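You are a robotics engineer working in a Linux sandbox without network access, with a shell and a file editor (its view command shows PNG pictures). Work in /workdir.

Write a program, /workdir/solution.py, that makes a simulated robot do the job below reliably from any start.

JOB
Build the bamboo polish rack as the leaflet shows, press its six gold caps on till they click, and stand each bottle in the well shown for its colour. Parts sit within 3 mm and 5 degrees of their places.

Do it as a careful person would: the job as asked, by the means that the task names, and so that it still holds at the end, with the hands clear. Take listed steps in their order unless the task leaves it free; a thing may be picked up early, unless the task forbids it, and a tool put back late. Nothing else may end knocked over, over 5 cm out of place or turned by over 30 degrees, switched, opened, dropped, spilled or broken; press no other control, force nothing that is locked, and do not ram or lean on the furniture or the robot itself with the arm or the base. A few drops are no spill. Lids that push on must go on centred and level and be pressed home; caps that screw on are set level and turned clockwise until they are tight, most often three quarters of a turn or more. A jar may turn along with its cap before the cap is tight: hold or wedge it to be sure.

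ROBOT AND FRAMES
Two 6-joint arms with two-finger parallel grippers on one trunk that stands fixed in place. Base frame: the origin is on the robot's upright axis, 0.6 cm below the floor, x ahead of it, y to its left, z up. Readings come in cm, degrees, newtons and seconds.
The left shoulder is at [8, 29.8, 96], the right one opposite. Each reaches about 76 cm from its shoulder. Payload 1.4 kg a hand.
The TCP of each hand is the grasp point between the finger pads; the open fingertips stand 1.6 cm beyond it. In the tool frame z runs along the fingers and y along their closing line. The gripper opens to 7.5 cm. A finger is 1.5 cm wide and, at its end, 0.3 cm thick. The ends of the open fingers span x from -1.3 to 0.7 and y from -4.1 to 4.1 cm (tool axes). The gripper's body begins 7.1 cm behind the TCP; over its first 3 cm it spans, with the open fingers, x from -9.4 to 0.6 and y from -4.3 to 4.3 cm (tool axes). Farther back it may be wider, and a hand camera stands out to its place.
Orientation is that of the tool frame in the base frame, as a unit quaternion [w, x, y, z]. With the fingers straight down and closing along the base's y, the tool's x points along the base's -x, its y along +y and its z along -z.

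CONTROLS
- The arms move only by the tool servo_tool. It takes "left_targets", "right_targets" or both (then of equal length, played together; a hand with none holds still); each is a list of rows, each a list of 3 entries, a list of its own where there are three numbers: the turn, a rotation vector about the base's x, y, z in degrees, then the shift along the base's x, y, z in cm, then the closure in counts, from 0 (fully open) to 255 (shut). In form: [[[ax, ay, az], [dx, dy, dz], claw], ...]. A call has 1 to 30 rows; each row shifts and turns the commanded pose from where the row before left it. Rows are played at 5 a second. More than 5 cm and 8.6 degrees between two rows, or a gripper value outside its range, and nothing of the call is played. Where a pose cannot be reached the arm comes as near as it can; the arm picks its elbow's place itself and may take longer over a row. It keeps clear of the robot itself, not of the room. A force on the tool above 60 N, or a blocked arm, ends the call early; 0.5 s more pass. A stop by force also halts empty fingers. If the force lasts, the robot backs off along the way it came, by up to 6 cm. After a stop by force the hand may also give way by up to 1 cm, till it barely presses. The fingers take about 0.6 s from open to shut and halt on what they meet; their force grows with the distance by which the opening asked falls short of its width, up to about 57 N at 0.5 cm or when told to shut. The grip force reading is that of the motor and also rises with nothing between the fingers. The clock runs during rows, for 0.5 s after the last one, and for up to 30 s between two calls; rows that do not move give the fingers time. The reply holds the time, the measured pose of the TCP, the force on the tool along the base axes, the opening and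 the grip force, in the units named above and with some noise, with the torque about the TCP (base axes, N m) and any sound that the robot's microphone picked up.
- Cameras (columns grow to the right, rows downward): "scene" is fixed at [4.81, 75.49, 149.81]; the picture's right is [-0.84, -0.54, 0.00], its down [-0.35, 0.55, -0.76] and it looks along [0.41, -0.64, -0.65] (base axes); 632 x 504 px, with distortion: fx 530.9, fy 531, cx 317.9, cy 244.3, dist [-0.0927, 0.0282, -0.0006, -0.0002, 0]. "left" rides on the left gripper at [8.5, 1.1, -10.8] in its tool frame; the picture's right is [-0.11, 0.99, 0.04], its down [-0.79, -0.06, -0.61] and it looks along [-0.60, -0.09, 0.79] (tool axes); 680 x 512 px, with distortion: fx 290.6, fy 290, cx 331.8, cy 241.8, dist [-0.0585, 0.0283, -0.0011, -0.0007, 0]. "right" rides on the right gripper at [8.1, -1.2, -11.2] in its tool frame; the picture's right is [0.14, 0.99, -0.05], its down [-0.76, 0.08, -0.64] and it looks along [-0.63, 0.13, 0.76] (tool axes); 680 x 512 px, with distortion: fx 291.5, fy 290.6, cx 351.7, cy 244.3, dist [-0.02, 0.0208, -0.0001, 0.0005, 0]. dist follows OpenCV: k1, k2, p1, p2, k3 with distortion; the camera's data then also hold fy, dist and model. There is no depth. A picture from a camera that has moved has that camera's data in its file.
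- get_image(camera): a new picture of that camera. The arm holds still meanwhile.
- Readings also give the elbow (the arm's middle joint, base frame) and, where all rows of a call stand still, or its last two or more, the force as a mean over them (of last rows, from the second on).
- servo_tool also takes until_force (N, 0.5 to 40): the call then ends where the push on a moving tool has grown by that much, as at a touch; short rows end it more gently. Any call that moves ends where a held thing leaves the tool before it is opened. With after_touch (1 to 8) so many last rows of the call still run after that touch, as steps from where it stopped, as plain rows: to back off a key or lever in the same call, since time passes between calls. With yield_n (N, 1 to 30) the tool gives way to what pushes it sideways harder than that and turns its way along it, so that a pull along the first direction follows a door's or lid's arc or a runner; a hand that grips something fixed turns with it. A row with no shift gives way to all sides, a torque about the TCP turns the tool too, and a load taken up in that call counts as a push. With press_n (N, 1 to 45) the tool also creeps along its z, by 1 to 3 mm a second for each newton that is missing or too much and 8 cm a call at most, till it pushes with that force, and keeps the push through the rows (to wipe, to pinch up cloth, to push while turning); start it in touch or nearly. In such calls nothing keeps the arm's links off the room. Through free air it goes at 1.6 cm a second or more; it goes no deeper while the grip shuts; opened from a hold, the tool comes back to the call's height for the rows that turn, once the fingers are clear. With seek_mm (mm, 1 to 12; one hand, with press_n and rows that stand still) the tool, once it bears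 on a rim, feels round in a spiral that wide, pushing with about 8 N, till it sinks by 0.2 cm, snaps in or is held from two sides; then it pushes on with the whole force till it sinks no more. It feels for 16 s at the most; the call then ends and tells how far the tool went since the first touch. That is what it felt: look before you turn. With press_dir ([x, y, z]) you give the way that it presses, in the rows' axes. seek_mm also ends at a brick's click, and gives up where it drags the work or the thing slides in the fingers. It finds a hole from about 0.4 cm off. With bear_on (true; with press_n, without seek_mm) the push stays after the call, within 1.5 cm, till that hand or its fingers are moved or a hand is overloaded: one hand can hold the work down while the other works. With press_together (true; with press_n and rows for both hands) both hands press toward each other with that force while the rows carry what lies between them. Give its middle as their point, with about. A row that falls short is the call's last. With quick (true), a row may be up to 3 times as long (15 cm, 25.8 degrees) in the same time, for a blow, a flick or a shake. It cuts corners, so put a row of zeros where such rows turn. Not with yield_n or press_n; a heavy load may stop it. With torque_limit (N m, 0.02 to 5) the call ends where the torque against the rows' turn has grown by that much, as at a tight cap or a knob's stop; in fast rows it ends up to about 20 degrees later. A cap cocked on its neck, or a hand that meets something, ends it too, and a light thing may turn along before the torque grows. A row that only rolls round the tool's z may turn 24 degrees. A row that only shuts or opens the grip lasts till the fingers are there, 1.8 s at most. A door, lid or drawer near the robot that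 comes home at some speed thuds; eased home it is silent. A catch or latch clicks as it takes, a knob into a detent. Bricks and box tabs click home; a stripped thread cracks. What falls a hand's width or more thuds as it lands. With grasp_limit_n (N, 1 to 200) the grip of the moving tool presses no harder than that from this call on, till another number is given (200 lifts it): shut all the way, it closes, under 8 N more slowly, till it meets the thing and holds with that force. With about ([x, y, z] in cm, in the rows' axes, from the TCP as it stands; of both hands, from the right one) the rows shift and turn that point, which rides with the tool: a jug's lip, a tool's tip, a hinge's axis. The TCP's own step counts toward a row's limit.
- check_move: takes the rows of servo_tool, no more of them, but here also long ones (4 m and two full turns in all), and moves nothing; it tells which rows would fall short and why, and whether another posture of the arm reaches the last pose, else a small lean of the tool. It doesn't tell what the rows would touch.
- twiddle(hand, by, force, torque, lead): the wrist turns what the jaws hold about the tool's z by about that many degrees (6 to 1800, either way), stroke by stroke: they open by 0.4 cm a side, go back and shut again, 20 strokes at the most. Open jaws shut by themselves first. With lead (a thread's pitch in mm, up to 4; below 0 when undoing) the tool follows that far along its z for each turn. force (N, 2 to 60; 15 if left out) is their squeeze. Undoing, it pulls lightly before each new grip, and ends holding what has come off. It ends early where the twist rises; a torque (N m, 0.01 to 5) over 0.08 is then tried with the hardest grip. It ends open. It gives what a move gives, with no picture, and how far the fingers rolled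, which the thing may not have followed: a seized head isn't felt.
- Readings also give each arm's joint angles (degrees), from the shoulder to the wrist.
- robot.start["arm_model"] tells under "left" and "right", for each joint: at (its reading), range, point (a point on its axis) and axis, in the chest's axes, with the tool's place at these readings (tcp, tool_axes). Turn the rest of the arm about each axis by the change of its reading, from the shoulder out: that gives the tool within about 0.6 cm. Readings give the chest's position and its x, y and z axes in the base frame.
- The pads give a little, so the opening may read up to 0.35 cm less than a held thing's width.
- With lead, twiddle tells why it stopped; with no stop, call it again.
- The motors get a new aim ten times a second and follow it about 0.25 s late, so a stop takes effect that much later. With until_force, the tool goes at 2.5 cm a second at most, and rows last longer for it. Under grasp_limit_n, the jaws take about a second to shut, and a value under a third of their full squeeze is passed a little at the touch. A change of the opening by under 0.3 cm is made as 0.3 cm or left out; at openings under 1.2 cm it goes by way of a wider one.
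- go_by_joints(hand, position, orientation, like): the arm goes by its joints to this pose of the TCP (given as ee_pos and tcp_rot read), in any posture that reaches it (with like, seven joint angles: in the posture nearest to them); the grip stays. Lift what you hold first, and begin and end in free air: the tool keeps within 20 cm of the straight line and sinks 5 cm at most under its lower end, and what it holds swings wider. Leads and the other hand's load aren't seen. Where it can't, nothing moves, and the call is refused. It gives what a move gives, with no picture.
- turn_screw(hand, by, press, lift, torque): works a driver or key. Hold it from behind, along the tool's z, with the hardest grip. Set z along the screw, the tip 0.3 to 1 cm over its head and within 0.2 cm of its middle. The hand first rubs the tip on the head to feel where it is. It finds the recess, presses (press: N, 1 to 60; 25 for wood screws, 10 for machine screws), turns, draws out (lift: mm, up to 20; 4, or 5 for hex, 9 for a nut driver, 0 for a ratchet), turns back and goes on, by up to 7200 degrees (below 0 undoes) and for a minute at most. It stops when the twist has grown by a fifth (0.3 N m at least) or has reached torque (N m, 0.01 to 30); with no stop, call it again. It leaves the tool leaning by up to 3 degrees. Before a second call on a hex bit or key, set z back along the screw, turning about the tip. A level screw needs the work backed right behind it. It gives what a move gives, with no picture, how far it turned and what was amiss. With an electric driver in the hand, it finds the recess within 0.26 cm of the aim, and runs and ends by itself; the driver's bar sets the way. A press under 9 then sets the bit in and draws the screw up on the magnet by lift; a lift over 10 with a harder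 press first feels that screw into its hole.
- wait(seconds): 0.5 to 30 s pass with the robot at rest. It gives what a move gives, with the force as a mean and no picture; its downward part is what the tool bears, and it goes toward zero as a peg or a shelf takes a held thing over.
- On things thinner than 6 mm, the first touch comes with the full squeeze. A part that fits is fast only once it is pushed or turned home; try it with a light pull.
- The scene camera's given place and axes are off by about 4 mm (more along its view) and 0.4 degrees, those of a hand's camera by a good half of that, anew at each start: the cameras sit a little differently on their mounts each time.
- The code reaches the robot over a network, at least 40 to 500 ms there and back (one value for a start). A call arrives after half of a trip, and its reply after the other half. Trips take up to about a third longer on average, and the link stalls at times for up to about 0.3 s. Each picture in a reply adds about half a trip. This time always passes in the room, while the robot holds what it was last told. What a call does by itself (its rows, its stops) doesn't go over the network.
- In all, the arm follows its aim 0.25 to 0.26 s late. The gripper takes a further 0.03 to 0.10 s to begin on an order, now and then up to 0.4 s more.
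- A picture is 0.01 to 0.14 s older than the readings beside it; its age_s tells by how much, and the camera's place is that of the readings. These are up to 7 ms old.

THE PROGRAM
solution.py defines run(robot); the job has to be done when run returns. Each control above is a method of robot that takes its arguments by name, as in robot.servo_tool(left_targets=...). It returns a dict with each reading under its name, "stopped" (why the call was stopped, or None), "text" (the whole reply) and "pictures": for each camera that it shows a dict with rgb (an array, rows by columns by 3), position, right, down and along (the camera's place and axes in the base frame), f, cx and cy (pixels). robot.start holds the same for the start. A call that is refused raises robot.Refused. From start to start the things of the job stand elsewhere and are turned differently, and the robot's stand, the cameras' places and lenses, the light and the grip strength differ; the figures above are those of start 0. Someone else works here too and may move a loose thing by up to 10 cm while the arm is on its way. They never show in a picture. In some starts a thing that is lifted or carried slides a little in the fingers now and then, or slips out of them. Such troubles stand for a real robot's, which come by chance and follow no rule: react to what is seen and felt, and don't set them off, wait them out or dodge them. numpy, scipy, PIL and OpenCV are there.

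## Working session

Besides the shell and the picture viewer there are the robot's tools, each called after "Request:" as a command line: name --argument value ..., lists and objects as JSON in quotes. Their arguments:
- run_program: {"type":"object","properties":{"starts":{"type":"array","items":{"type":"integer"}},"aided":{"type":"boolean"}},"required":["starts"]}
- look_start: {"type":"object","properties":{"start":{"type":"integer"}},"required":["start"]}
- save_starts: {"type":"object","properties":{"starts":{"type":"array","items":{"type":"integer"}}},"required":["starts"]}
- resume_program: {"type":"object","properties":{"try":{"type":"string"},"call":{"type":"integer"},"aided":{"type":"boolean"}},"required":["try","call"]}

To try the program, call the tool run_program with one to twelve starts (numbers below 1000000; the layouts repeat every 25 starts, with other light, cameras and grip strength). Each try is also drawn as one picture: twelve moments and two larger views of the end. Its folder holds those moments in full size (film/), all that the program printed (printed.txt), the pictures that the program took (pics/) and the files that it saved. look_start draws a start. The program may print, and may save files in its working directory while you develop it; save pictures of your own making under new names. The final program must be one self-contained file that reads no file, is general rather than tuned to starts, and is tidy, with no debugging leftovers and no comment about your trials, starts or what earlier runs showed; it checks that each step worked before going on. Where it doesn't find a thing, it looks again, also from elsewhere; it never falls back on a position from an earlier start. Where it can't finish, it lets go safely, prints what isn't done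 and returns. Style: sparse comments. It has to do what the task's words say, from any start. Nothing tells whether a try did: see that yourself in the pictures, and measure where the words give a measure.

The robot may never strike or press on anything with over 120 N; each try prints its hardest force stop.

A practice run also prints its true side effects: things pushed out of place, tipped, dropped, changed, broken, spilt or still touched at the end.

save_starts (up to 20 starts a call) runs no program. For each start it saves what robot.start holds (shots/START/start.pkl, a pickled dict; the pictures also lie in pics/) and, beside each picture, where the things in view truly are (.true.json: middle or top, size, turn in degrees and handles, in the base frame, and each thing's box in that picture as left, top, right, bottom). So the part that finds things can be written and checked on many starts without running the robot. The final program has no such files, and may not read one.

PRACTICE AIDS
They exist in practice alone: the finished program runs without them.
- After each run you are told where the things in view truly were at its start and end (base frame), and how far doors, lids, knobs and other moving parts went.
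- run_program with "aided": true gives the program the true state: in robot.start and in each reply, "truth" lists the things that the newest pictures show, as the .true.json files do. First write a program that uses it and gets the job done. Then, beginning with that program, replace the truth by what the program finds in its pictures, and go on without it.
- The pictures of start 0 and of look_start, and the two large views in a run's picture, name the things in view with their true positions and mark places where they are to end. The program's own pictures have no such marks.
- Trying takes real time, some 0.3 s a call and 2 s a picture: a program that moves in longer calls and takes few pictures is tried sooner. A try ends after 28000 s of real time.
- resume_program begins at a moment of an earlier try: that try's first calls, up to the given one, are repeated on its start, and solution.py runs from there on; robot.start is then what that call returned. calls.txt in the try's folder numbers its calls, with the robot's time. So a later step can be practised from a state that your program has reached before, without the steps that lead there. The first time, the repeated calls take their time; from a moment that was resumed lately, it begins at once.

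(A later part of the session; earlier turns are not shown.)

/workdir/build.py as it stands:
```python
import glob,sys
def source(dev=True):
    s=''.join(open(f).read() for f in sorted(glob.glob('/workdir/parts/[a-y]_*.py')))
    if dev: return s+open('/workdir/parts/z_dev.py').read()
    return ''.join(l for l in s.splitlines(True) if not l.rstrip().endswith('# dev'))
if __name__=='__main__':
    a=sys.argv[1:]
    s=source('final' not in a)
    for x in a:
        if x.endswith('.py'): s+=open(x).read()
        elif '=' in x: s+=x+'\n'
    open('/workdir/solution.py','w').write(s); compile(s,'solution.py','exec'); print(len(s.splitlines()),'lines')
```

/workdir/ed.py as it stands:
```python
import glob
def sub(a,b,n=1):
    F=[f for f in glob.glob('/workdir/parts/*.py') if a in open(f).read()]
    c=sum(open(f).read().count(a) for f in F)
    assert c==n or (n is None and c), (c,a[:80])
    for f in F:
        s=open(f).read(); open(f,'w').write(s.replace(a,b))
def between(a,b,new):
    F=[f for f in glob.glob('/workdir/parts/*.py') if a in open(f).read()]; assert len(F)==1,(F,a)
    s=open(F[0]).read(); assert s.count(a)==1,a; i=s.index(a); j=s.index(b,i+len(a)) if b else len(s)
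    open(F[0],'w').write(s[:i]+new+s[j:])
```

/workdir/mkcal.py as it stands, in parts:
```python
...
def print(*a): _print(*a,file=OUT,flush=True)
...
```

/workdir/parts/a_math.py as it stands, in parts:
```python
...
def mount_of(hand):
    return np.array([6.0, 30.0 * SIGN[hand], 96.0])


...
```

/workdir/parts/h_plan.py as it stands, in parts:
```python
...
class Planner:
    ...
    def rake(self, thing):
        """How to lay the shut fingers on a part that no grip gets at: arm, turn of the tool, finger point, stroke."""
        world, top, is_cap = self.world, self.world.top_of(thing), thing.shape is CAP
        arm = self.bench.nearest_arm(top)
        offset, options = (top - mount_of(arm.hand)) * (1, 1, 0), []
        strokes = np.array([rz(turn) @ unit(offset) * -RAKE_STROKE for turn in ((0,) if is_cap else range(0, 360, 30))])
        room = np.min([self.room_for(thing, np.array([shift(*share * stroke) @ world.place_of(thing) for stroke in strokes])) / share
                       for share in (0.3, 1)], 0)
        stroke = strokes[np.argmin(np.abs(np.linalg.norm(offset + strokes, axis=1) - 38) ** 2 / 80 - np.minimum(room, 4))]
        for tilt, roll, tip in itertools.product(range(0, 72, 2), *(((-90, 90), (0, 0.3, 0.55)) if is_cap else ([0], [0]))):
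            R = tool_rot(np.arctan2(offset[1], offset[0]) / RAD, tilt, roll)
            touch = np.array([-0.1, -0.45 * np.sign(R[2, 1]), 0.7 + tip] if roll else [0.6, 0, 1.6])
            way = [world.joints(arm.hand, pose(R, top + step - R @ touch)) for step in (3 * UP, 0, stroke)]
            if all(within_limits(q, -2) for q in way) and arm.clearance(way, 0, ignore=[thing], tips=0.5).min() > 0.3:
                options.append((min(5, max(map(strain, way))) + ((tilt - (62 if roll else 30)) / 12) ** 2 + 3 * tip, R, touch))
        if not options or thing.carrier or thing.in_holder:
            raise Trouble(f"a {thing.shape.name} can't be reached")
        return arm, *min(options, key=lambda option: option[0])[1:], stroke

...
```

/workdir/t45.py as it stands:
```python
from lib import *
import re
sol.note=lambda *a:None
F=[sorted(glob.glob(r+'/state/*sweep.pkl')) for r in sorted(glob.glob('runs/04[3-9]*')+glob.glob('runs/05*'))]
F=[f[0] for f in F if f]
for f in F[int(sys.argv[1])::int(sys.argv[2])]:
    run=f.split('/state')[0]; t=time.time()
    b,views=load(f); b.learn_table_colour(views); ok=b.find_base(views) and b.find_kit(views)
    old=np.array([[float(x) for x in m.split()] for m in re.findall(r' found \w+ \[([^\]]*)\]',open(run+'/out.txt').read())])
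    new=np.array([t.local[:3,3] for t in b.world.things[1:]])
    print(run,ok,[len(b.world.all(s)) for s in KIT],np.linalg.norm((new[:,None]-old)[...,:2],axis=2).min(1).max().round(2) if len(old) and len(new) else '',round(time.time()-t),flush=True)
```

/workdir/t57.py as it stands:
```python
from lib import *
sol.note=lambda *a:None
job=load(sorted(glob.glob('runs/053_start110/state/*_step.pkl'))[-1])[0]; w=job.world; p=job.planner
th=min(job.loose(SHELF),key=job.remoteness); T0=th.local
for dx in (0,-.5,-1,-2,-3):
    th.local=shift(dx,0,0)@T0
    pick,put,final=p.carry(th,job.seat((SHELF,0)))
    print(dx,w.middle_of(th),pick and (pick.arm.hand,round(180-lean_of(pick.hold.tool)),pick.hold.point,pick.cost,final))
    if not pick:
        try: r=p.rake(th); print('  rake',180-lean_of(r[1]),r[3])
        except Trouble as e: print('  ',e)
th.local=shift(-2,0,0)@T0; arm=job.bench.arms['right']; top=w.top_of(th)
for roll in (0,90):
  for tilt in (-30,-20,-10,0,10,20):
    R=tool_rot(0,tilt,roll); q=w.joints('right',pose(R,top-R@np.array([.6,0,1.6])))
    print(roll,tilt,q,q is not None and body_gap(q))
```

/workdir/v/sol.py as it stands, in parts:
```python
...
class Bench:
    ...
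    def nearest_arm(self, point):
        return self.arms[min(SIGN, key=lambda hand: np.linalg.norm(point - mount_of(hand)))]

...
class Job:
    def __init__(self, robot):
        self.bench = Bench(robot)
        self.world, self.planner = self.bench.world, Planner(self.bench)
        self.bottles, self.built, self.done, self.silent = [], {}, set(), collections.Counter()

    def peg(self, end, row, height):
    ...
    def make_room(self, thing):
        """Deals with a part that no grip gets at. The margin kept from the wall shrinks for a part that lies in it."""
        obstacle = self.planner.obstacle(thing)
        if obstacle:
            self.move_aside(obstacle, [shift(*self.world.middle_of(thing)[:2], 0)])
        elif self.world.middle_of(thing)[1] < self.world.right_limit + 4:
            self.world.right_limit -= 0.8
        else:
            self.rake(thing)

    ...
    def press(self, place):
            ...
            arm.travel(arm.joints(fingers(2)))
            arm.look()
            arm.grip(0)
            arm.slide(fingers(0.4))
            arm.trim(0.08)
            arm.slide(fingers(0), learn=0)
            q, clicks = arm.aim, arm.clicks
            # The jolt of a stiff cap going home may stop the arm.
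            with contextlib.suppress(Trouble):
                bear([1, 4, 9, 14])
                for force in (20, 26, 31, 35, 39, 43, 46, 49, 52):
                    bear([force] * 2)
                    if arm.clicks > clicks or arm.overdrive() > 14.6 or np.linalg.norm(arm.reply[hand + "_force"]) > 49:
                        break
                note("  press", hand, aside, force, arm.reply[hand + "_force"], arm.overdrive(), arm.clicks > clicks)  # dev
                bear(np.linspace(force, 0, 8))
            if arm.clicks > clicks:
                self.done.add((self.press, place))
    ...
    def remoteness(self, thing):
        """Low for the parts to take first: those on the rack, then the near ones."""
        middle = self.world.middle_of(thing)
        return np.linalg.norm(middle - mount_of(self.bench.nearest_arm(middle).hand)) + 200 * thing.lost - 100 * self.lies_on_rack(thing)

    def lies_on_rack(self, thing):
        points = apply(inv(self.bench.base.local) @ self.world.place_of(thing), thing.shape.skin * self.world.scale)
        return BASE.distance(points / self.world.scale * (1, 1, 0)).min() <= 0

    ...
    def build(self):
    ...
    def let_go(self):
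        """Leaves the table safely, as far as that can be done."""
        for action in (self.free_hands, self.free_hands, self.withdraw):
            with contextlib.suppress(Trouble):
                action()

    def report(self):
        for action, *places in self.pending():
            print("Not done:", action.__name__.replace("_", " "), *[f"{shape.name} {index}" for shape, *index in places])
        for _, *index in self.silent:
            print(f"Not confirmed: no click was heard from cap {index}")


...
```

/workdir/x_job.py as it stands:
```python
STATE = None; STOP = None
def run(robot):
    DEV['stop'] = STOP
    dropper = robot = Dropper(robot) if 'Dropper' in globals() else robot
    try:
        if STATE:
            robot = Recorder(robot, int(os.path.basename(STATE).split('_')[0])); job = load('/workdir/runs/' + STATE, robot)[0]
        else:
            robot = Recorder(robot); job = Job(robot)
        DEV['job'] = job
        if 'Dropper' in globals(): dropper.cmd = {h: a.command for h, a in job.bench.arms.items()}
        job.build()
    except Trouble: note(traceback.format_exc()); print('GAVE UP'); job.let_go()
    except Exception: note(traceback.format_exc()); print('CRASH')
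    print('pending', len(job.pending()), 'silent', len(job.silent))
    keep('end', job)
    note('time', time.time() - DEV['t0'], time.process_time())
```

```bash
cd /workdir && cat > e1.py <<'E'
from ed import *
sub("itertools.product(range(0, 72, 2), *","itertools.product(range(-30, 72, 2), *")
sub("if roll else [0.6, 0, 1.6])","if roll else [0.05 + 0.55 * np.sign(tilt), 0, 1.6])")
sub('''        self.bottles, self.built, self.done, self.silent = [], {}, set(), collections.Counter()
''','''        self.bottles, self.built, self.done = [], {}, set()
        self.silent, self.hemmed_in = collections.Counter(), collections.Counter()
''')
sub('''        obstacle = self.planner.obstacle(thing)
''','''        self.hemmed_in[thing] += 1
        obstacle = self.planner.obstacle(thing)
''')
sub('''        return np.linalg.norm(middle - mount_of(self.bench.nearest_arm(middle).hand)) + 200 * thing.lost - 100 * self.lies_on_rack(thing)
''','''        distance = np.linalg.norm(middle - mount_of(self.bench.nearest_arm(middle).hand))
        return distance + 30 * self.hemmed_in[thing] + 200 * thing.lost - 100 * self.lies_on_rack(thing)
''')
between('def run(robot):',None,'''def run(robot):
    job = Job(robot)
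    try:
        job.build()
    except Exception as trouble:
        import traceback; traceback.print_exc()  # dev
        print(f"Giving up: {trouble}.")
        job.let_go()
    job.report()
''')
sub('''            with contextlib.suppress(Trouble):
                action()''','''            with contextlib.suppress(Exception):
                action()''')
E
python3 e1.py; python3 t57.py | head -8; cat x_job.py; (timeout 570 python3 t45.py 0 2 > v/r0.txt &  timeout 570 python3 t45.py 1 2 > v/r1.txt; wait); cat v/r0.txt v/r1.txt | awk '{print $1,$2,$3,$4,$5,$6,$7}' | sed 's/runs.//' | paste - - -
```

```text
STATE = None; STOP = None
def run(robot):
    DEV['stop'] = STOP
    dropper = robot = Dropper(robot) if 'Dropper' in globals() else robot
    try:
        if STATE:
            robot = Recorder(robot, int(os.path.basename(STATE).split('_')[0])); job = load('/workdir/runs/' + STATE, robot)[0]
        else:
            robot = Recorder(robot); job = Job(robot)
        DEV['job'] = job
        if 'Dropper' in globals(): dropper.cmd = {h: a.command for h, a in job.bench.arms.items()}
        job.build()
    except Trouble: note(traceback.format_exc()); print('GAVE UP'); job.let_go()
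    except Exception: note(traceback.format_exc()); print('CRASH')
    print('pending', len(job.pending()), 'silent', len(job.silent))
    keep('end', job)
    note('time', time.time() - DEV['t0'], time.process_time())
043_start0 True [3, 2, 9, 6] 0.15	044_start18 True [3, 2, 9, 6] 0.27	044_start3 True [3, 2, 9, 6] 0.14
046_start30 True [3, 2, 9, 6] 0.23	046_start44 True [3, 2, 9, 6] 0.33	047_start51 True [3, 2, 9, 6] 0.13
047_start54 True [3, 2, 9, 6] 0.16	047_start58 True [3, 2, 9, 6] 0.22	047_start61 True [3, 2, 9, 6] 0.23
047_start64 True [3, 2, 9, 6] 0.17	047_start66 True [3, 2, 9, 6] 5.8	048_start63 True [3, 2, 9, 6] 0.24
048_start67 True [3, 2, 9, 6] 0.13	048_start71 True [3, 2, 9, 6] 0.11	048_start73 True [3, 2, 9, 6] 0.09
049_start63 True [3, 2, 9, 6] 0.15	049_start67 True [3, 2, 9, 6] 0.12	049_start71 True [3, 2, 9, 6] 0.1
049_start73 True [3, 2, 9, 6] 0.1	051_start100 True [3, 2, 9, 6] 0.14	051_start105 True [3, 2, 9, 6] 0.13
051_start112 True [3, 2, 9, 6] 0.14	051_start116 True [3, 2, 9, 6] 0.14	051_start119 True [3, 2, 9, 6] 0.16
053_start101 True [3, 2, 9, 6] 0.06	053_start104 True [3, 2, 9, 6] 0.12	053_start108 True [3, 2, 9, 6] 0.16
053_start110 True [3, 2, 9, 6] 0.19	053_start114 True [3, 2, 9, 6] 0.09	043_start3 True [3, 2, 9, 6] 0.12
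044_start19 True [3, 2, 9, 6] 0.41	044_start5 True [3, 2, 9, 6] 0.23	046_start43 True [3, 2, 9, 6] 0.2
046_start6 True [3, 2, 9, 6] 0.16	047_start52 True [3, 2, 9, 6] 0.16	047_start57 True [3, 2, 9, 6] 0.28
047_start59 True [3, 2, 9, 6] 0.15	047_start63 True [3, 2, 9, 6] 0.09	047_start65 True [3, 2, 9, 6] 0.25
047_start67 True [3, 2, 9, 6] 65.7	048_start66 True [3, 2, 9, 6] 11.9	048_start70 True [3, 2, 9, 6] 0.09
048_start72 True [3, 2, 9, 6] 0.35	048_start74 True [3, 2, 9, 6] 0.31	049_start66 True [3, 2, 9, 6] 0.14
049_start70 True [3, 2, 9, 6] 0.12	049_start72 True [3, 2, 9, 6] 0.09	049_start74 True [3, 2, 9, 6] 0.16
051_start103 True [3, 2, 9, 6] 0.08	051_start107 True [3, 2, 9, 6] 0.07	051_start113 True [3, 2, 9, 6] 0.12
051_start118 True [3, 2, 9, 6] 0.14	051_start123 True [3, 2, 9, 6] 0.09	053_start102 True [3, 2, 9, 6] 0.1
053_start106 True [3, 2, 9, 6] 0.17	053_start109 True [3, 2, 9, 6] 0.17	053_start111 True [3, 2, 9, 6] 0.08
053_start115 True [3, 2, 9, 6] 0.11		Traceback (most recent call last):
  File "/workdir/t57.py", line 4, in <module>
    th=min(job.loose(SHELF),key=job.remoteness); T0=th.local
  File "/workdir/v/sol.py", line 2378, in remoteness
    return distance + 30 * self.hemmed_in[thing] + 200 * thing.lost - 100 * self.lies_on_rack(thing)
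                           ^^^^^^^^^^^^^^
AttributeError: 'Job' object has no attribute 'hemmed_in'
```

```bash
cd /workdir && sed -i 's/^job=load(sorted.*/&; job.hemmed_in=collections.Counter()/' t57.py && python3 t57.py | head -8; python3 build.py x_job.py && cp -r parts v/parts_bak7; python3 cc.py 053_start101 053_start102 053_start104 053_start106 053_start108 053_start109 053_start111 053_start114 053_start115
```

```text
0 [ 24.01 -31.68   0.55] ('right', 0, array([-4.73,  0.  ,  0.85]), np.float64(4.661421443801747), True)
-0.5 [ 23.51 -31.68   0.55] ('right', 12, array([0.  , 0.  , 1.23]), np.float64(3.488611046339304), False)
-1 [ 23.01 -31.68   0.55] ('left', 40, array([-7.09,  0.  ,  1.1 ]), np.float64(2.9433018835417104), False)
-2 [ 22.01 -31.68   0.55] None
  rake 4.000000000000028 [ 4.97 -0.52 -0.  ]
-3 [ 21.01 -31.68   0.55] None
  rake 10.000000000000028 [ 4.97 -0.55 -0.  ]
0 -30 [ -4.64  39.64 124.73  40.67   0.89  -4.4 ] 3.577593059208781
2560 lines
```

View /workdir/v/m.png

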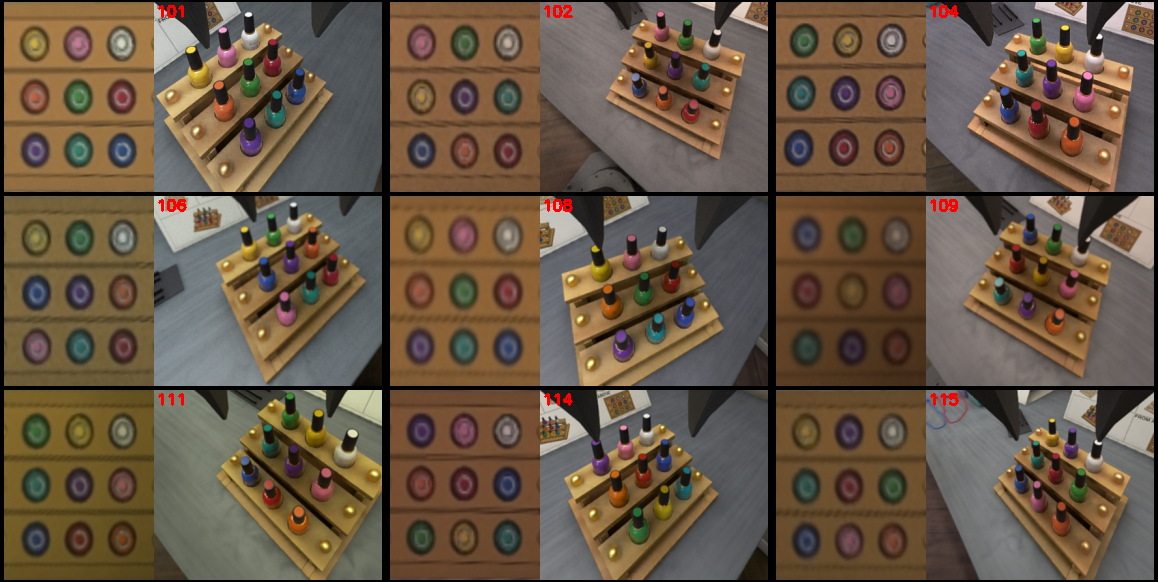

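Request:
run_program --starts '[117,120,121,122,124,135,148,127,128,132]'

```text
start 117: the program ran to its end; ended at 868 s after 557 calls; force stops 0; side effects: none; picture: runs/054_start117/film.png
truly, at the start (base frame, cm): rack base middle [48.8, 8.8, 75.8], turned -95.0 degrees; stepped side middle [54.6, 33.0, 80.3], turned -163.0 degrees; stepped side middle [59.4, 34.5, 80.3], turned -163.0 degrees; bamboo shelf middle [32.9, -18.8, 75.6], turned -98.0 degrees; gel polish bottle middle [28.6, 46.2, 78.4], turned -160.0 degrees; gel polish bottle middle [35.8, 37.5, 78.4], turned -157.0 degrees; gel polish bottle middle [31.8, 25.9, 78.4], turned -124.0 degrees; bamboo shelf middle [40.9, -17.7, 75.6], turned -87.0 degrees; gel polish bottle middle [40.2, 43.0, 78.4], turned -176.0 degrees; gel polish bottle middle [40.1, 37.4, 78.4], turned 163.0 degrees; gel polish bottle middle [30.9, 19.1, 78.4], turned 26.0 degrees; bamboo shelf middle [50.4, -19.3, 75.6], turned -82.0 degrees; gel polish bottle middle [36.5, 47.5, 78.4], turned -74.0 degrees; gel polish bottle middle [35.9, 30.9, 78.4], turned 100.0 degrees; gel polish bottle middle [46.7, 24.3, 78.4], turned 145.0 degrees; locking cap middle [73.5, -21.2, 75.8], turned -127.0 degrees
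truly, at the end (base frame, cm): rack base middle [40.6, 8.6, 75.8], turned -108.0 degrees; stepped side middle [37.8, -0.1, 80.5], turned -108.0 degrees; stepped side middle [43.3, 17.2, 80.5], turned -107.0 degrees; bamboo shelf middle [35.9, 10.0, 79.0], turned -108.0 degrees; gel polish bottle middle [37.4, 14.6, 82.2], turned 137.0 degrees; gel polish bottle middle [35.9, 10.0, 82.2], turned 177.0 degrees; gel polish bottle middle [34.5, 5.4, 82.2], turned -122.0 degrees; bamboo shelf middle [40.5, 8.6, 81.5], turned -108.0 degrees; gel polish bottle middle [42.0, 13.1, 84.7], turned 147.0 degrees; gel polish bottle middle [40.6, 8.5, 84.7], turned 127.0 degrees; gel polish bottle middle [39.1, 3.9, 84.7], turned 33.0 degrees; bamboo shelf middle [45.1, 7.1, 84.0], turned -108.0 degrees; gel polish bottle middle [46.6, 11.7, 87.2], turned -135.0 degrees; gel polish bottle middle [45.1, 7.0, 87.2], turned 71.0 degrees; gel polish bottle middle [43.7, 2.5, 87.2], turned 112.0 degrees; locking cap middle [33.2, 1.4, 80.3], turned 6.0 degrees
pending 0 silent 0

start 120: the program ran to its end; ended at 907 s after 559 calls; force stops 0; side effects: none; picture: runs/054_start120/film.png
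truly, at the start (base frame, cm): rack base middle [47.1, 4.4, 76.1], turned -93.0 degrees; stepped side middle [55.5, 29.7, 80.5], turned 180.0 degrees; stepped side middle [60.4, 29.7, 80.5], turned 180.0 degrees; bamboo shelf middle [31.0, -23.8, 75.9], turned -93.0 degrees; gel polish bottle middle [43.4, 33.7, 78.7], turned -78.0 degrees; gel polish bottle middle [29.3, 34.8, 78.7], turned -57.0 degrees; gel polish bottle middle [29.0, 29.3, 78.7], turned -88.0 degrees; bamboo shelf middle [38.2, -21.9, 75.9], turned -97.0 degrees; gel polish bottle middle [29.0, -3.0, 78.7], turned -122.0 degrees; gel polish bottle middle [29.8, 23.7, 78.7], turned -180.0 degrees; gel polish bottle middle [37.2, 31.4, 78.7], turned -140.0 degrees; bamboo shelf middle [48.1, -24.1, 75.9], turned -79.0 degrees; gel polish bottle middle [34.4, 16.0, 78.7], turned -61.0 degrees; gel polish bottle middle [38.4, 26.1, 78.7], turned 175.0 degrees; gel polish bottle middle [37.5, 42.8, 78.7], turned 18.0 degrees; locking cap middle [52.5, -36.6, 76.1], turned 136.0 degrees
truly, at the end (base frame, cm): rack base middle [41.7, 1.0, 76.1], turned -93.0 degrees; stepped side middle [41.1, -8.0, 80.7], turned -93.0 degrees; stepped side middle [42.1, 9.9, 80.7], turned -93.0 degrees; bamboo shelf middle [36.8, 1.3, 79.2], turned -93.0 degrees; gel polish bottle middle [37.0, 6.0, 82.4], turned -156.0 degrees; gel polish bottle middle [36.8, 1.3, 82.4], turned -153.0 degrees; gel polish bottle middle [36.5, -3.5, 82.4], turned -167.0 degrees; bamboo shelf middle [41.6, 1.0, 81.7], turned -93.0 degrees; gel polish bottle middle [41.9, 5.8, 84.9], turned -74.0 degrees; gel polish bottle middle [41.6, 1.0, 84.9], turned 117.0 degrees; gel polish bottle middle [41.3, -3.7, 84.9], turned 173.0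 degrees; bamboo shelf middle [46.3, 0.8, 84.2], turned 87.0 degrees; gel polish bottle middle [46.5, 5.5, 87.3], turned -77.0 degrees; gel polish bottle middle [46.4, 0.7, 87.3], turned 132.0 degrees; gel polish bottle middle [46.0, -4.1, 87.3], turned -48.0 degrees; locking cap middle [46.9, 9.7, 85.5], turned -154.0 degrees
Trying again: a part isn't where it was.
pending 0 silent 0

start 121: the program ran to its end; ended at 895 s after 556 calls; force stops 0; side effects: none; picture: runs/054_start121/film.png
truly, at the start (base frame, cm): rack base middle [46.4, -0.6, 75.7], turned -108.0 degrees; stepped side middle [54.4, 21.7, 80.2], turned -167.0 degrees; stepped side middle [59.4, 22.8, 80.2], turned -167.0 degrees; bamboo shelf middle [28.6, -29.1, 75.5], turned -83.0 degrees; gel polish bottle middle [49.3, 32.5, 78.3], turned -75.0 degrees; gel polish bottle middle [33.0, 34.4, 78.3], turned -95.0 degrees; gel polish bottle middle [54.5, 34.4, 78.3], turned -59.0 degrees; bamboo shelf middle [36.8, -26.4, 75.5], turned -91.0 degrees; gel polish bottle middle [29.2, 17.4, 78.3], turned -66.0 degrees; gel polish bottle middle [32.8, 22.8, 78.3], turned -3.0 degrees; gel polish bottle middle [37.4, 32.6, 78.3], turned -37.0 degrees; bamboo shelf middle [46.2, -26.2, 75.5], turned -103.0 degrees; gel polish bottle middle [38.2, 16.9, 78.3], turned 29.0 degrees; gel polish bottle middle [33.3, 46.0, 78.3], turned -101.0 degrees; gel polish bottle middle [33.2, 8.6, 78.3], turned 154.0 degrees; locking cap middle [48.2, -44.3, 75.6], turned -75.0 degrees
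truly, at the end (base frame, cm): rack base middle [41.4, 1.3, 75.7], turned -94.0 degrees; stepped side middle [40.8, -7.9, 80.4], turned -94.0 degrees; stepped side middle [42.0, 10.5, 80.4], turned -94.0 degrees; bamboo shelf middle [36.4, 1.7, 78.9], turned 86.0 degrees; gel polish bottle middle [36.8, 6.5, 82.1], turned -95.0 degrees; gel polish bottle middle [36.5, 1.6, 82.1], turned 173.0 degrees; gel polish bottle middle [36.1, -3.2, 82.1], turned -142.0 degrees; bamboo shelf middle [41.3, 1.3, 81.4], turned -94.0 degrees; gel polish bottle middle [41.7, 6.2, 84.7], turned -112.0 degrees; gel polish bottle middle [41.4, 1.3, 84.7], turned -68.0 degrees; gel polish bottle middle [41.0, -3.6, 84.7], turned -103.0 degrees; bamboo shelf middle [46.2, 1.0, 84.0], turned -94.0 degrees; gel polish bottle middle [46.6, 5.8, 87.2], turned 11.0 degrees; gel polish bottle middle [46.3, 0.9, 87.2], turned 178.0 degrees; gel polish bottle middle [45.9, -3.9, 87.2], turned 152.0 degrees; locking cap middle [46.9, 10.2, 85.4], turned -6.0 degrees
pending 0 silent 0

start 122: the program ran to its end; ended at 904 s after 581 calls; force stops 0; side effects: none; picture: runs/054_start122/film.png
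truly, at the start (base frame, cm): rack base middle [47.4, 8.0, 75.6], turned -72.0 degrees; stepped side middle [49.2, 38.4, 79.9], turned -169.0 degrees; stepped side middle [53.9, 39.3, 79.9], turned -169.0 degrees; bamboo shelf middle [32.9, -22.0, 75.3], turned -79.0 degrees; gel polish bottle middle [29.3, 30.2, 78.0], turned -14.0 degrees; gel polish bottle middle [31.7, 19.8, 78.0], turned 95.0 degrees; gel polish bottle middle [46.2, 50.2, 78.0], turned -137.0 degrees; bamboo shelf middle [42.0, -26.6, 75.3], turned -78.0 degrees; gel polish bottle middle [26.3, 21.3, 78.0], turned -6.0 degrees; gel polish bottle middle [39.6, 24.3, 78.0], turned -113.0 degrees; gel polish bottle middle [37.3, 49.7, 78.0], turned -57.0 degrees; bamboo shelf middle [50.8, -20.8, 75.3], turned -70.0 degrees; gel polish bottle middle [37.3, 33.2, 78.0], turned 22.0 degrees; gel polish bottle middle [28.6, 35.4, 78.0], turned 66.0 degrees; gel polish bottle middle [33.4, 39.8, 78.0], turned 22.0 degrees; locking cap middle [54.9, -37.6, 75.5], turned -23.0 degrees
truly, at the end (base frame, cm): rack base middle [38.1, 5.4, 75.6], turned -93.0 degrees; stepped side middle [37.5, -3.3, 80.1], turned -93.0 degrees; stepped side middle [38.6, 14.1, 80.1], turned -93.0 degrees; bamboo shelf middle [33.3, 5.7, 78.6], turned -93.0 degrees; gel polish bottle middle [33.7, 10.4, 81.7], turned -16.0 degrees; gel polish bottle middle [33.4, 5.7, 81.7], turned 31.0 degrees; gel polish bottle middle [33.1, 1.1, 81.7], turned 116.0 degrees; bamboo shelf middle [38.0, 5.4, 81.0], turned 87.0 degrees; gel polish bottle middle [38.2, 10.1, 84.1], turned 4.0 degrees; gel polish bottle middle [38.0, 5.4, 84.1], turned -176.0 degrees; gel polish bottle middle [37.8, 0.8, 84.1], turned -167.0 degrees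; bamboo shelf middle [42.6, 5.2, 83.4], turned 87.0 degrees; gel polish bottle middle [42.9, 9.8, 86.5], turned -11.0 degrees; gel polish bottle middle [42.6, 5.1, 86.5], turned -18.0 degrees; gel polish bottle middle [42.3, 0.5, 86.5], turned -45.0 degrees; locking cap middle [42.1, -3.6, 84.7], turned 43.0 degrees
Trying again: the left arm was stopped: stopped in row 5 (left hand): the held thing left the tool; the commanded pose is now the measured one.
pending 0 silent 0

start 124: the program ran to its end; ended at 1241 s after 780 calls; force stops 1, the hardest at 72 N; side effects: none; picture: runs/054_start124/film.png
truly, at the start (base frame, cm): rack base middle [49.2, -7.6, 75.9], turned -89.0 degrees; stepped side middle [53.8, 16.8, 80.4], turned -179.0 degrees; stepped side middle [58.9, 16.9, 80.4], turned -179.0 degrees; bamboo shelf middle [30.9, -33.5, 75.6], turned -84.0 degrees; gel polish bottle middle [41.0, 14.3, 78.5], turned -83.0 degrees; gel polish bottle middle [38.1, 38.3, 78.5], turned -63.0 degrees; gel polish bottle middle [31.6, 14.9, 78.5], turned -142.0 degrees; bamboo shelf middle [37.8, -32.6, 75.6], turned -84.0 degrees; gel polish bottle middle [50.6, 32.5, 78.5], turned -106.0 degrees; gel polish bottle middle [38.2, 22.7, 78.5], turned 152.0 degrees; gel polish bottle middle [32.8, 4.9, 78.5], turned 132.0 degrees; bamboo shelf middle [48.4, -32.3, 75.6], turned -88.0 degrees; gel polish bottle middle [37.0, 9.7, 78.5], turned -10.0 degrees; gel polish bottle middle [32.4, 31.3, 78.5], turned -34.0 degrees; gel polish bottle middle [31.3, 19.3, 78.5], turned -125.0 degrees; locking cap middle [49.2, -53.1, 75.8], turned -51.0 degrees
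truly, at the end (base frame, cm): rack base middle [41.6, -4.7, 75.9], turned -83.0 degrees; stepped side middle [42.7, -13.9, 80.6], turned -83.0 degrees; stepped side middle [40.5, 4.3, 80.6], turned -83.0 degrees; bamboo shelf middle [36.8, -5.4, 79.0], turned 97.0 degrees; gel polish bottle middle [36.2, -0.6, 82.3], turned -133.0 degrees; gel polish bottle middle [36.8, -5.4, 82.3], turned -145.0 degrees; gel polish bottle middle [37.4, -10.2, 82.3], turned -167.0 degrees; bamboo shelf middle [41.6, -4.8, 81.6], turned 97.0 degrees; gel polish bottle middle [41.1, 0.0, 84.8], turned 173.0 degrees; gel polish bottle middle [41.6, -4.8, 84.8], turned 102.0 degrees; gel polish bottle middle [42.2, -9.7, 84.8], turned 108.0 degrees; bamboo shelf middle [46.4, -4.3, 84.1], turned 97.0 degrees; gel polish bottle middle [45.8, 0.5, 87.3], turned -30.0 degrees; gel polish bottle middle [46.4, -4.3, 87.3], turned -102.0 degrees; gel polish bottle middle [47.0, -9.1, 87.3], turned -104.0 degrees; locking cap middle [37.9, -14.4, 80.4], turned -131.0 degrees
Trying again: a cap didn't click.
Trying again: a cap didn't click.
pending 0 silent 1

start 135: the program ran to its end; ended at 928 s after 532 calls; force stops 0; side effects: none; picture: runs/054_start135/film.png
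truly, at the start (base frame, cm): rack base middle [39.8, -3.5, 75.0], turned -100.0 degrees; stepped side middle [44.3, 24.0, 79.4], turned 169.0 degrees; stepped side middle [49.1, 23.1, 79.4], turned 169.0 degrees; bamboo shelf middle [24.2, -31.9, 74.8], turned -90.0 degrees; gel polish bottle middle [29.6, 34.2, 77.5], turned -10.0 degrees; gel polish bottle middle [21.5, 30.4, 77.5], turned 23.0 degrees; gel polish bottle middle [29.3, 39.3, 77.5], turned -132.0 degrees; bamboo shelf middle [31.3, -31.5, 74.8], turned -86.0 degrees; gel polish bottle middle [43.3, 38.1, 77.5], turned -38.0 degrees; gel polish bottle middle [36.5, 39.9, 77.5], turned -50.0 degrees; gel polish bottle middle [24.9, 11.6, 77.5], turned 15.0 degrees; bamboo shelf middle [39.1, -32.5, 74.8], turned -78.0 degrees; gel polish bottle middle [21.3, 19.5, 77.5], turned 19.0 degrees; gel polish bottle middle [24.0, 24.6, 77.5], turned 85.0 degrees; gel polish bottle middle [32.2, 15.4, 77.5], turned -63.0 degrees; locking cap middle [51.5, -21.4, 74.9], turned 32.0 degrees
truly, at the end (base frame, cm): rack base middle [40.0, -2.3, 75.0], turned -93.0 degrees; stepped side middle [39.5, -11.2, 79.6], turned -93.0 degrees; stepped side middle [40.5, 6.6, 79.6], turned -93.0 degrees; bamboo shelf middle [35.2, -2.0, 78.1], turned 87.0 degrees; gel polish bottle middle [35.5, 2.7, 81.2], turned -103.0 degrees; gel polish bottle middle [35.3, -2.0, 81.2], turned -37.0 degrees; gel polish bottle middle [34.9, -6.8, 81.2], turned 121.0 degrees; bamboo shelf middle [39.9, -2.3, 80.6], turned 87.0 degrees; gel polish bottle middle [40.2, 2.4, 83.7], turned -128.0 degrees; gel polish bottle middle [40.0, -2.3, 83.7], turned -155.0 degrees; gel polish bottle middle [39.7, -7.0, 83.7], turned -1.0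 degrees; bamboo shelf middle [44.7, -2.5, 83.0], turned 87.0 degrees; gel polish bottle middle [44.9, 2.1, 86.1], turned 93.0 degrees; gel polish bottle middle [44.7, -2.6, 86.1], turned 140.0 degrees; gel polish bottle middle [44.4, -7.2, 86.1], turned -91.0 degrees; locking cap middle [40.5, 6.6, 81.9], turned 26.0 degrees
pending 0 silent 0

start 148: the program ran to its end; ended at 1214 s after 647 calls; force stops 0; side effects: none; picture: runs/054_start148/film.png
truly, at the start (base frame, cm): rack base middle [52.1, 10.3, 75.2], turned -75.0 degrees; stepped side middle [54.8, 38.7, 79.6], turned -143.0 degrees; stepped side middle [58.7, 41.7, 79.6], turned -143.0 degrees; bamboo shelf middle [38.2, -17.9, 75.0], turned -89.0 degrees; gel polish bottle middle [30.4, 33.3, 77.7], turned 59.0 degrees; gel polish bottle middle [43.9, 35.6, 77.7], turned 62.0 degrees; gel polish bottle middle [48.3, 30.8, 77.7], turned 136.0 degrees; bamboo shelf middle [46.9, -19.3, 75.0], turned -83.0 degrees; gel polish bottle middle [29.5, 25.4, 77.7], turned -173.0 degrees; gel polish bottle middle [33.9, 15.7, 77.7], turned -56.0 degrees; gel polish bottle middle [38.4, 48.9, 77.7], turned -27.0 degrees; bamboo shelf middle [54.3, -14.8, 75.0], turned -82.0 degrees; gel polish bottle middle [35.9, 42.2, 77.7], turned 97.0 degrees; gel polish bottle middle [41.6, 53.1, 77.7], turned 173.0 degrees; gel polish bottle middle [36.6, 24.6, 77.7], turned 138.0 degrees; locking cap middle [75.8, -22.0, 75.1], turned 141.0 degrees
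truly, at the end (base frame, cm): rack base middle [41.9, 16.3, 75.2], turned -91.0 degrees; stepped side middle [41.7, 7.4, 79.8], turned -91.0 degrees; stepped side middle [41.9, 25.3, 79.8], turned -91.0 degrees; bamboo shelf middle [37.0, 16.4, 78.3], turned -91.0 degrees; gel polish bottle middle [37.1, 21.1, 81.5], turned 24.0 degrees; gel polish bottle middle [37.0, 16.4, 81.5], turned 60.0 degrees; gel polish bottle middle [37.0, 11.6, 81.5], turned 61.0 degrees; bamboo shelf middle [41.8, 16.4, 80.8], turned -91.0 degrees; gel polish bottle middle [41.9, 21.1, 83.9], turned -162.0 degrees; gel polish bottle middle [41.8, 16.3, 83.9], turned -7.0 degrees; gel polish bottle middle [41.8, 11.5, 83.9], turned -47.0 degrees; bamboo shelf middle [46.5, 16.3, 83.3], turned -91.0 degrees; gel polish bottle middle [46.7, 21.1, 86.4], turned 60.0 degrees; gel polish bottle middle [46.6, 16.2, 86.4], turned 111.0 degrees; gel polish bottle middle [46.5, 11.5, 86.4], turned 120.0 degrees; locking cap middle [36.9, 7.4, 79.7], turned 141.0 degrees
pending 0 silent 0

start 127: the program ran to its end; ended at 845 s after 525 calls; force stops 0; side effects: none; picture: runs/054_start127/film.png
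truly, at the start (base frame, cm): rack base middle [46.5, -9.7, 75.8], turned -71.0 degrees; stepped side middle [49.4, 19.6, 80.1], turned 152.0 degrees; stepped side middle [53.7, 17.4, 80.1], turned 152.0 degrees; bamboo shelf middle [32.1, -35.0, 75.6], turned -95.0 degrees; gel polish bottle middle [40.5, 20.5, 78.3], turned 133.0 degrees; gel polish bottle middle [41.8, 37.5, 78.3], turned -129.0 degrees; gel polish bottle middle [31.2, 20.0, 78.3], turned 59.0 degrees; bamboo shelf middle [41.0, -36.3, 75.6], turned -84.0 degrees; gel polish bottle middle [45.2, 22.9, 78.3], turned -33.0 degrees; gel polish bottle middle [29.0, 28.2, 78.3], turned -97.0 degrees; gel polish bottle middle [29.9, 5.7, 78.3], turned 138.0 degrees; bamboo shelf middle [49.9, -34.9, 75.6], turned -98.0 degrees; gel polish bottle middle [32.4, 11.2, 78.3], turned -143.0 degrees; gel polish bottle middle [45.6, 32.2, 78.3], turned 1.0 degrees; gel polish bottle middle [28.4, 14.8, 78.3], turned 31.0 degrees; locking cap middle [68.9, -38.7, 75.8], turned 115.0 degrees
truly, at the end (base frame, cm): rack base middle [39.2, -7.2, 75.8], turned -77.0 degrees; stepped side middle [41.2, -15.7, 80.3], turned -77.0 degrees; stepped side middle [37.2, 1.4, 80.3], turned -77.0 degrees; bamboo shelf middle [34.6, -8.3, 78.9], turned 103.0 degrees; gel polish bottle middle [33.5, -3.7, 81.9], turned 67.0 degrees; gel polish bottle middle [34.6, -8.3, 81.9], turned 148.0 degrees; gel polish bottle middle [35.7, -12.9, 81.9], turned 25.0 degrees; bamboo shelf middle [39.1, -7.2, 81.3], turned 103.0 degrees; gel polish bottle middle [38.1, -2.7, 84.4], turned -92.0 degrees; gel polish bottle middle [39.1, -7.2, 84.4], turned -95.0 degrees; gel polish bottle middle [40.1, -11.8, 84.4], turned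 101.0 degrees; bamboo shelf middle [43.7, -6.1, 83.7], turned -77.0 degrees; gel polish bottle middle [42.7, -1.5, 86.8], turned -161.0 degrees; gel polish bottle middle [43.7, -6.2, 86.8], turned -60.0 degrees; gel polish bottle middle [44.8, -10.6, 86.8], turned -1.0 degrees; locking cap middle [32.7, 0.3, 80.2], turned -174.0 degrees
pending 0 silent 0

start 128: the program ran to its end; ended at 906 s after 602 calls; force stops 0; side effects: none; picture: runs/054_start128/film.png
truly, at the start (base frame, cm): rack base middle [49.2, 2.7, 75.9], turned -91.0 degrees; stepped side middle [54.9, 29.1, 80.2], turned -176.0 degrees; stepped side middle [59.7, 30.7, 80.2], turned 5.0 degrees; bamboo shelf middle [39.4, -29.7, 75.6], turned -84.0 degrees; gel polish bottle middle [39.3, 42.6, 78.4], turned -72.0 degrees; gel polish bottle middle [26.2, 37.3, 78.4], turned 141.0 degrees; gel polish bottle middle [32.4, 22.6, 78.4], turned 63.0 degrees; bamboo shelf middle [45.8, -24.8, 75.6], turned -76.0 degrees; gel polish bottle middle [39.5, 37.7, 78.4], turned -15.0 degrees; gel polish bottle middle [33.0, 9.6, 78.4], turned -87.0 degrees; gel polish bottle middle [37.9, 32.4, 78.4], turned -76.0 degrees; bamboo shelf middle [55.2, -25.0, 75.6], turned -73.0 degrees; gel polish bottle middle [50.9, 41.8, 78.4], turned -125.0 degrees; gel polish bottle middle [37.2, 11.8, 78.4], turned -110.0 degrees; gel polish bottle middle [41.3, 20.0, 78.4], turned 111.0 degrees; locking cap middle [65.4, -38.6, 75.8], turned 39.0 degrees
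truly, at the end (base frame, cm): rack base middle [39.6, 3.2, 75.9], turned -88.0 degrees; stepped side middle [39.8, -5.6, 80.4], turned -88.0 degrees; stepped side middle [39.4, 12.0, 80.4], turned -88.0 degrees; bamboo shelf middle [34.8, 3.1, 78.9], turned 92.0 degrees; gel polish bottle middle [34.7, 7.7, 82.0], turned -162.0 degrees; gel polish bottle middle [34.8, 3.0, 82.0], turned 49.0 degrees; gel polish bottle middle [34.9, -1.6, 82.0], turned 5.0 degrees; bamboo shelf middle [39.5, 3.2, 81.4], turned 92.0 degrees; gel polish bottle middle [39.4, 7.9, 84.5], turned -101.0 degrees; gel polish bottle middle [39.5, 3.2, 84.5], turned -115.0 degrees; gel polish bottle middle [39.6, -1.5, 84.5], turned -149.0 degrees; bamboo shelf middle [44.2, 3.4, 83.8], turned 92.0 degrees; gel polish bottle middle [44.1, 8.0, 86.9], turned 179.0 degrees; gel polish bottle middle [44.2, 3.3, 86.9], turned -123.0 degrees; gel polish bottle middle [44.4, -1.3, 86.9], turned 78.0 degrees; locking cap middle [39.8, -5.6, 82.7], turned 94.0 degrees
Trying again: a part isn't where it was.
pending 0 silent 0

start 132: the program ran to its end; ended at 913 s after 546 calls; force stops 0; side effects: none; picture: runs/054_start132/film.png
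truly, at the start (base frame, cm): rack base middle [46.4, -1.1, 76.2], turned -84.0 degrees; stepped side middle [49.1, 29.8, 80.7], turned -152.0 degrees; stepped side middle [53.5, 32.2, 80.7], turned -152.0 degrees; bamboo shelf middle [34.1, -30.3, 76.0], turned -78.0 degrees; gel polish bottle middle [33.6, 24.7, 78.8], turned -46.0 degrees; gel polish bottle middle [40.4, 25.4, 78.8], turned -87.0 degrees; gel polish bottle middle [24.8, 37.5, 78.8], turned -130.0 degrees; bamboo shelf middle [41.4, -27.6, 76.0], turned -85.0 degrees; gel polish bottle middle [36.3, 40.2, 78.8], turned -169.0 degrees; gel polish bottle middle [31.9, 14.8, 78.8], turned 59.0 degrees; gel polish bottle middle [31.5, 32.6, 78.8], turned -25.0 degrees; bamboo shelf middle [49.0, -27.0, 76.0], turned -88.0 degrees; gel polish bottle middle [25.3, 14.4, 78.8], turned -155.0 degrees; gel polish bottle middle [28.3, 29.2, 78.8], turned 166.0 degrees; gel polish bottle middle [41.1, 34.0, 78.8], turned 47.0 degrees; locking cap middle [28.8, -15.0, 76.1], turned -7.0 degrees
truly, at the end (base frame, cm): rack base middle [40.8, -1.2, 76.2], turned -92.0 degrees; stepped side middle [40.3, -10.3, 80.9], turned -92.0 degrees; stepped side middle [41.1, 8.0, 80.9], turned -92.0 degrees; bamboo shelf middle [35.8, -0.9, 79.4], turned 88.0 degrees; gel polish bottle middle [36.0, 3.9, 82.6], turned -113.0 degrees; gel polish bottle middle [35.8, -1.0, 82.6], turned -165.0 degrees; gel polish bottle middle [35.6, -5.9, 82.6], turned 168.0 degrees; bamboo shelf middle [40.7, -1.2, 81.9], turned 88.0 degrees; gel polish bottle middle [40.9, 3.7, 85.1], turned 158.0 degrees; gel polish bottle middle [40.6, -1.2, 85.1], turned 1.0 degrees; gel polish bottle middle [40.5, -6.1, 85.1], turned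 -132.0 degrees; bamboo shelf middle [45.6, -1.3, 84.5], turned -92.0 degrees; gel polish bottle middle [45.8, 3.5, 87.7], turned -162.0 degrees; gel polish bottle middle [45.6, -1.4, 87.7], turned 50.0 degrees; gel polish bottle middle [45.4, -6.2, 87.7], turned -13.0 degrees; locking cap middle [46.0, 7.8, 85.8], turned 35.0 degrees
Trying again: the left arm was stopped: stopped in row 5 (left hand): the held thing left the tool; the commanded pose is now the measured one.
pending 0 silent 0
```

```bash
cd /workdir; grep -n "press\|TEXT\|TROUBLE\|CARRY cap\|heard" runs/054_start124/out.txt | cut -c1-220
```

```text
157:[249] CARRY cap 20 [2, -1] right tilt 24 [0.   0.   1.09] 0.23 0.44 True
169:[264] CARRY cap 19 [2, 1] right tilt 12 [0.   0.   1.01] 0.19 0.14 True
182:[280] CARRY cap 18 [1, -1] right tilt 12 [0.   0.   1.01] 0.07 0.66 True
196:[296] CARRY cap 15 [1, 1] right tilt 24 [0.   0.   1.09] 0.01 0.21 True
209:[312] CARRY cap 17 [0, -1] right tilt 34 [0.   0.   1.13] 0.02 0.82 True
222:[328] CARRY cap 16 [0, 1] right tilt 42 [0.   0.   1.15] 0.02 2.09 True
238:[362] TEXT ['heard: snap']
239:[362]   press right 0 52 [1.6, 0.9, 50.0] 12.75 True
244:[381] TEXT ['heard: snap']
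245:[381]   press right 0 46 [0.5, 0.9, 45.7] 11.94 True
248:[394] TEXT ['heard: snap']
249:[394]   press right 0 35 [-2.4, -1.2, 31.7] 9.76 True
253:[411] TEXT ['heard: snap']
254:[411]   press left 0 39 [1.6, 0.0, 39.9] 10.68 True
260:[429]   press left 0 49 [-2.0, 0.4, 47.8] 14.68 False
265:[446]   press left 0.17 49 [-1.1, 0.8, 47.2] 14.62 False
270:[464]   press left -0.17 52 [-2.4, -3.2, 50.3] 15.43 False
276:[470] TROUBLE a cap didn't click
282:[487]   press left 0 52 [0.8, 0.3, 50.5] 15.34 False
286:[504]   press left 0.17 52 [-3.4, 1.4, 51.1] 15.38 False
291:[522]   press left -0.17 52 [1.4, -0.7, 50.6] 15.12 False
296:[528] TROUBLE a cap didn't click
300:[543]   press left 0 52 [-1.2, 0.7, 50.8] 15.56 False
306:[563]   press left 0.17 52 [-4.9, 2.7, 47.6] 14.8 False
311:[580] TEXT ['stopped in row 2 (left hand): the force on the tool passed its limit at 72 N (the readings are from after the stop); the commanded pose is now the measured one']
321:[598] TEXT ['heard: snap']
322:[598]   press left 0 35 [-0.7, 0.6, 35.3] 9.24 True
```

```bash
cd /workdir && sed -n '182,196p;235,322p' runs/054_start124/out.txt | cut -c1-170; grep -h "  press " runs/05[134]*/out.txt | awk '{print $4,$5,$NF}' | sort | uniq -c
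```

```text
[280] CARRY cap 18 [1, -1] right tilt 12 [0.   0.   1.01] 0.07 0.66 True
[282]   before grip 0.96 0.11
[283]   trim [-0.14 -0.   -0.23]
[284]   trim [-0.04 -0.    0.02]
[285]   grip 1.39 1.56 54.1
[287]   fit cap18:1.00
[289]   fit cap18:1.00 cap19:0.38
[289]   slid 0.0
[291]   retrack False ['cap'] 0.84 0.87
[291]   fit cap18:0.82
[291]   slid 0.02
[292]   trim [0.04 0.06 0.09]
[293]   at [-0.05 -0.15  0.06] [0.13 0.21 0.04] F [-6.5, -6.0, 0.1] asked (0, 0, 0) (0, 0.1, 0.1) (0, 0, -1) [0. 0. 0.]
[296]   seated [ 0.05 -0.12  0.11  0.05  0.15  0.03] 0.92
[296] CARRY cap 15 [1, 1] right tilt 24 [0.   0.   1.09] 0.01 0.21 True
[348]   trim [-0.15  0.03 -0.07]
[349]   trim [0.07 0.04 0.11]
[350]   trim [-0.02 -0.09 -0.05]
[362] TEXT ['heard: snap']
[362]   press right 0 52 [1.6, 0.9, 50.0] 12.75 True
[366] resnap [ 0.   -0.05  0.44 -0.24 -0.03 -0.02]
[369]   trim [ 0.05  0.01 -0.14]
[370]   trim [0.03 0.06 0.06]
[371]   trim [0.03 0.06 0.06]
[381] TEXT ['heard: snap']
[381]   press right 0 46 [0.5, 0.9, 45.7] 11.94 True
[387]   trim [0.13 0.06 0.31]
[388]   trim [0.04 0.06 0.04]
[394] TEXT ['heard: snap']
[394]   press right 0 35 [-2.4, -1.2, 31.7] 9.76 True
[401]   trim [ 0.07 -0.02 -0.19]
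[402]   trim [ 0.12 -0.08  0.11]
[403]   trim [-0.11  0.07  0.11]
[411] TEXT ['heard: snap']
[411]   press left 0 39 [1.6, 0.0, 39.9] 10.68 True
[415]   retrack False ['cap'] 0.83 0.84
[415]   fit cap18:0.23
[417]   trim [-0.06 -0.03 -0.25]
[418]   trim [-0.02 -0.03 -0.13]
[419]   trim [-0.01 -0.03  0.07]
[429]   press left 0 49 [-2.0, 0.4, 47.8] 14.68 False
[433]   retrack False ['cap'] 0.85 0.85
[433]   fit cap18:0.12
[435]   trim [0.19 0.05 0.36]
[436]   trim [0.06 0.03 0.06]
[446]   press left 0.17 49 [-1.1, 0.8, 47.2] 14.62 False
[450]   retrack False ['cap'] 0.85 0.85
[450]   fit cap18:0.08
[452]   trim [ 0.03  0.01 -0.15]
[453]   trim [-0.07 -0.04  0.03]
[464]   press left -0.17 52 [-2.4, -3.2, 50.3] 15.43 False
[468]   retrack False ['cap'] 0.84 0.84
[468]   fit cap18:0.19
[468]   seated [-0.55 -0.45  0.15  0.01  0.03  0.18] 0.19
[470]   retrack False ['cap'] 0.85 0.86
[470]   seated [-0.3  -0.2   0.15  0.12 -0.04  0.34] 0.42
[470] TROUBLE a cap didn't click
[472]   retrack False ['cap'] 0.85 0.86
[472]   fit cap18:0.19
[474]   trim [-0.14 -0.04 -0.04]
[475]   trim [ 0.06 -0.04  0.13]
[476]   trim [0.04 0.04 0.01]
[487]   press left 0 52 [0.8, 0.3, 50.5] 15.34 False
[491]   retrack False ['cap'] 0.85 0.85
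[491]   fit cap18:0.08
[493]   trim [-0.02 -0.01 -0.08]
[504]   press left 0.17 52 [-3.4, 1.4, 51.1] 15.38 False
[508]   retrack False ['cap'] 0.86 0.86
[508]   fit cap18:0.19
[510]   trim [-0.05 -0.02 -0.13]
[511]   trim [ 0.01 -0.01  0.06]
[522]   press left -0.17 52 [1.4, -0.7, 50.6] 15.12 False
[526]   retrack False ['cap'] 0.85 0.86
[526]   fit cap18:0.35
[526]   seated [-0.31 -0.22  0.14  0.23 -0.01  0.37] 0.35
[528]   seated [ 0.02 -0.15  0.14  0.22 -0.05  0.43] 0.65
[528] TROUBLE a cap didn't click
[530]   retrack False ['cap'] 0.85 0.86
[530]   fit cap18:0.23
[532]   trim [-0.    0.03 -0.06]
[543]   press left 0 52 [-1.2, 0.7, 50.8] 15.56 False
[547]   retrack False ['cap'] 0.87 0.87
[547]   fit cap18:0.19
[549]   trim [ 0.12 -0.    0.11]
[550]   trim [-0.1   0.09  0.03]
[551]   trim [ 0.12 -0.01  0.27]
[563]   press left 0.17 52 [-4.9, 2.7, 47.6] 14.8 False
[567]   retrack False ['cap'] 0.85 0.85
[567]   fit cap18:0.19
[569]   trim [-0.18 -0.01 -0.48]
[570]   trim [-0.01 -0.07  0.03]
[580] TEXT ['stopped in row 2 (left hand): the force on the tool passed its limit at 72 N (the readings are from after the stop); the commanded pose is now the measured o
[583]   retrack False ['cap'] 0.86 0.86
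[583]   fit cap18:0.31
[583]   seated [-0.04 -0.3   0.14  0.25 -0.03  0.41] 0.31
[585]   seated [-0.1  -0.35  0.14  0.24 -0.03  0.41] 0.46
[587]   retrack False ['cap'] 0.84 0.85
[587]   fit cap18:0.15
[589]   trim [-0.26  0.21  0.41]
[590]   trim [-0.23  0.13  0.44]
[591]   trim [ 0.06 -0.01  0.42]
[598] TEXT ['heard: snap']
[598]   press left 0 35 [-0.7, 0.6, 35.3] 9.24 True
      2 -0.17 52 False
    104 0 20 True
     16 0 26 True
     13 0 31 True
     23 0 35 True
      5 0 39 True
      2 0 43 True
      1 0 46 True
      1 0 49 False
      2 0 52 False
      1 0 52 True
      1 0.17 49 False
      2 0.17 52 False
```

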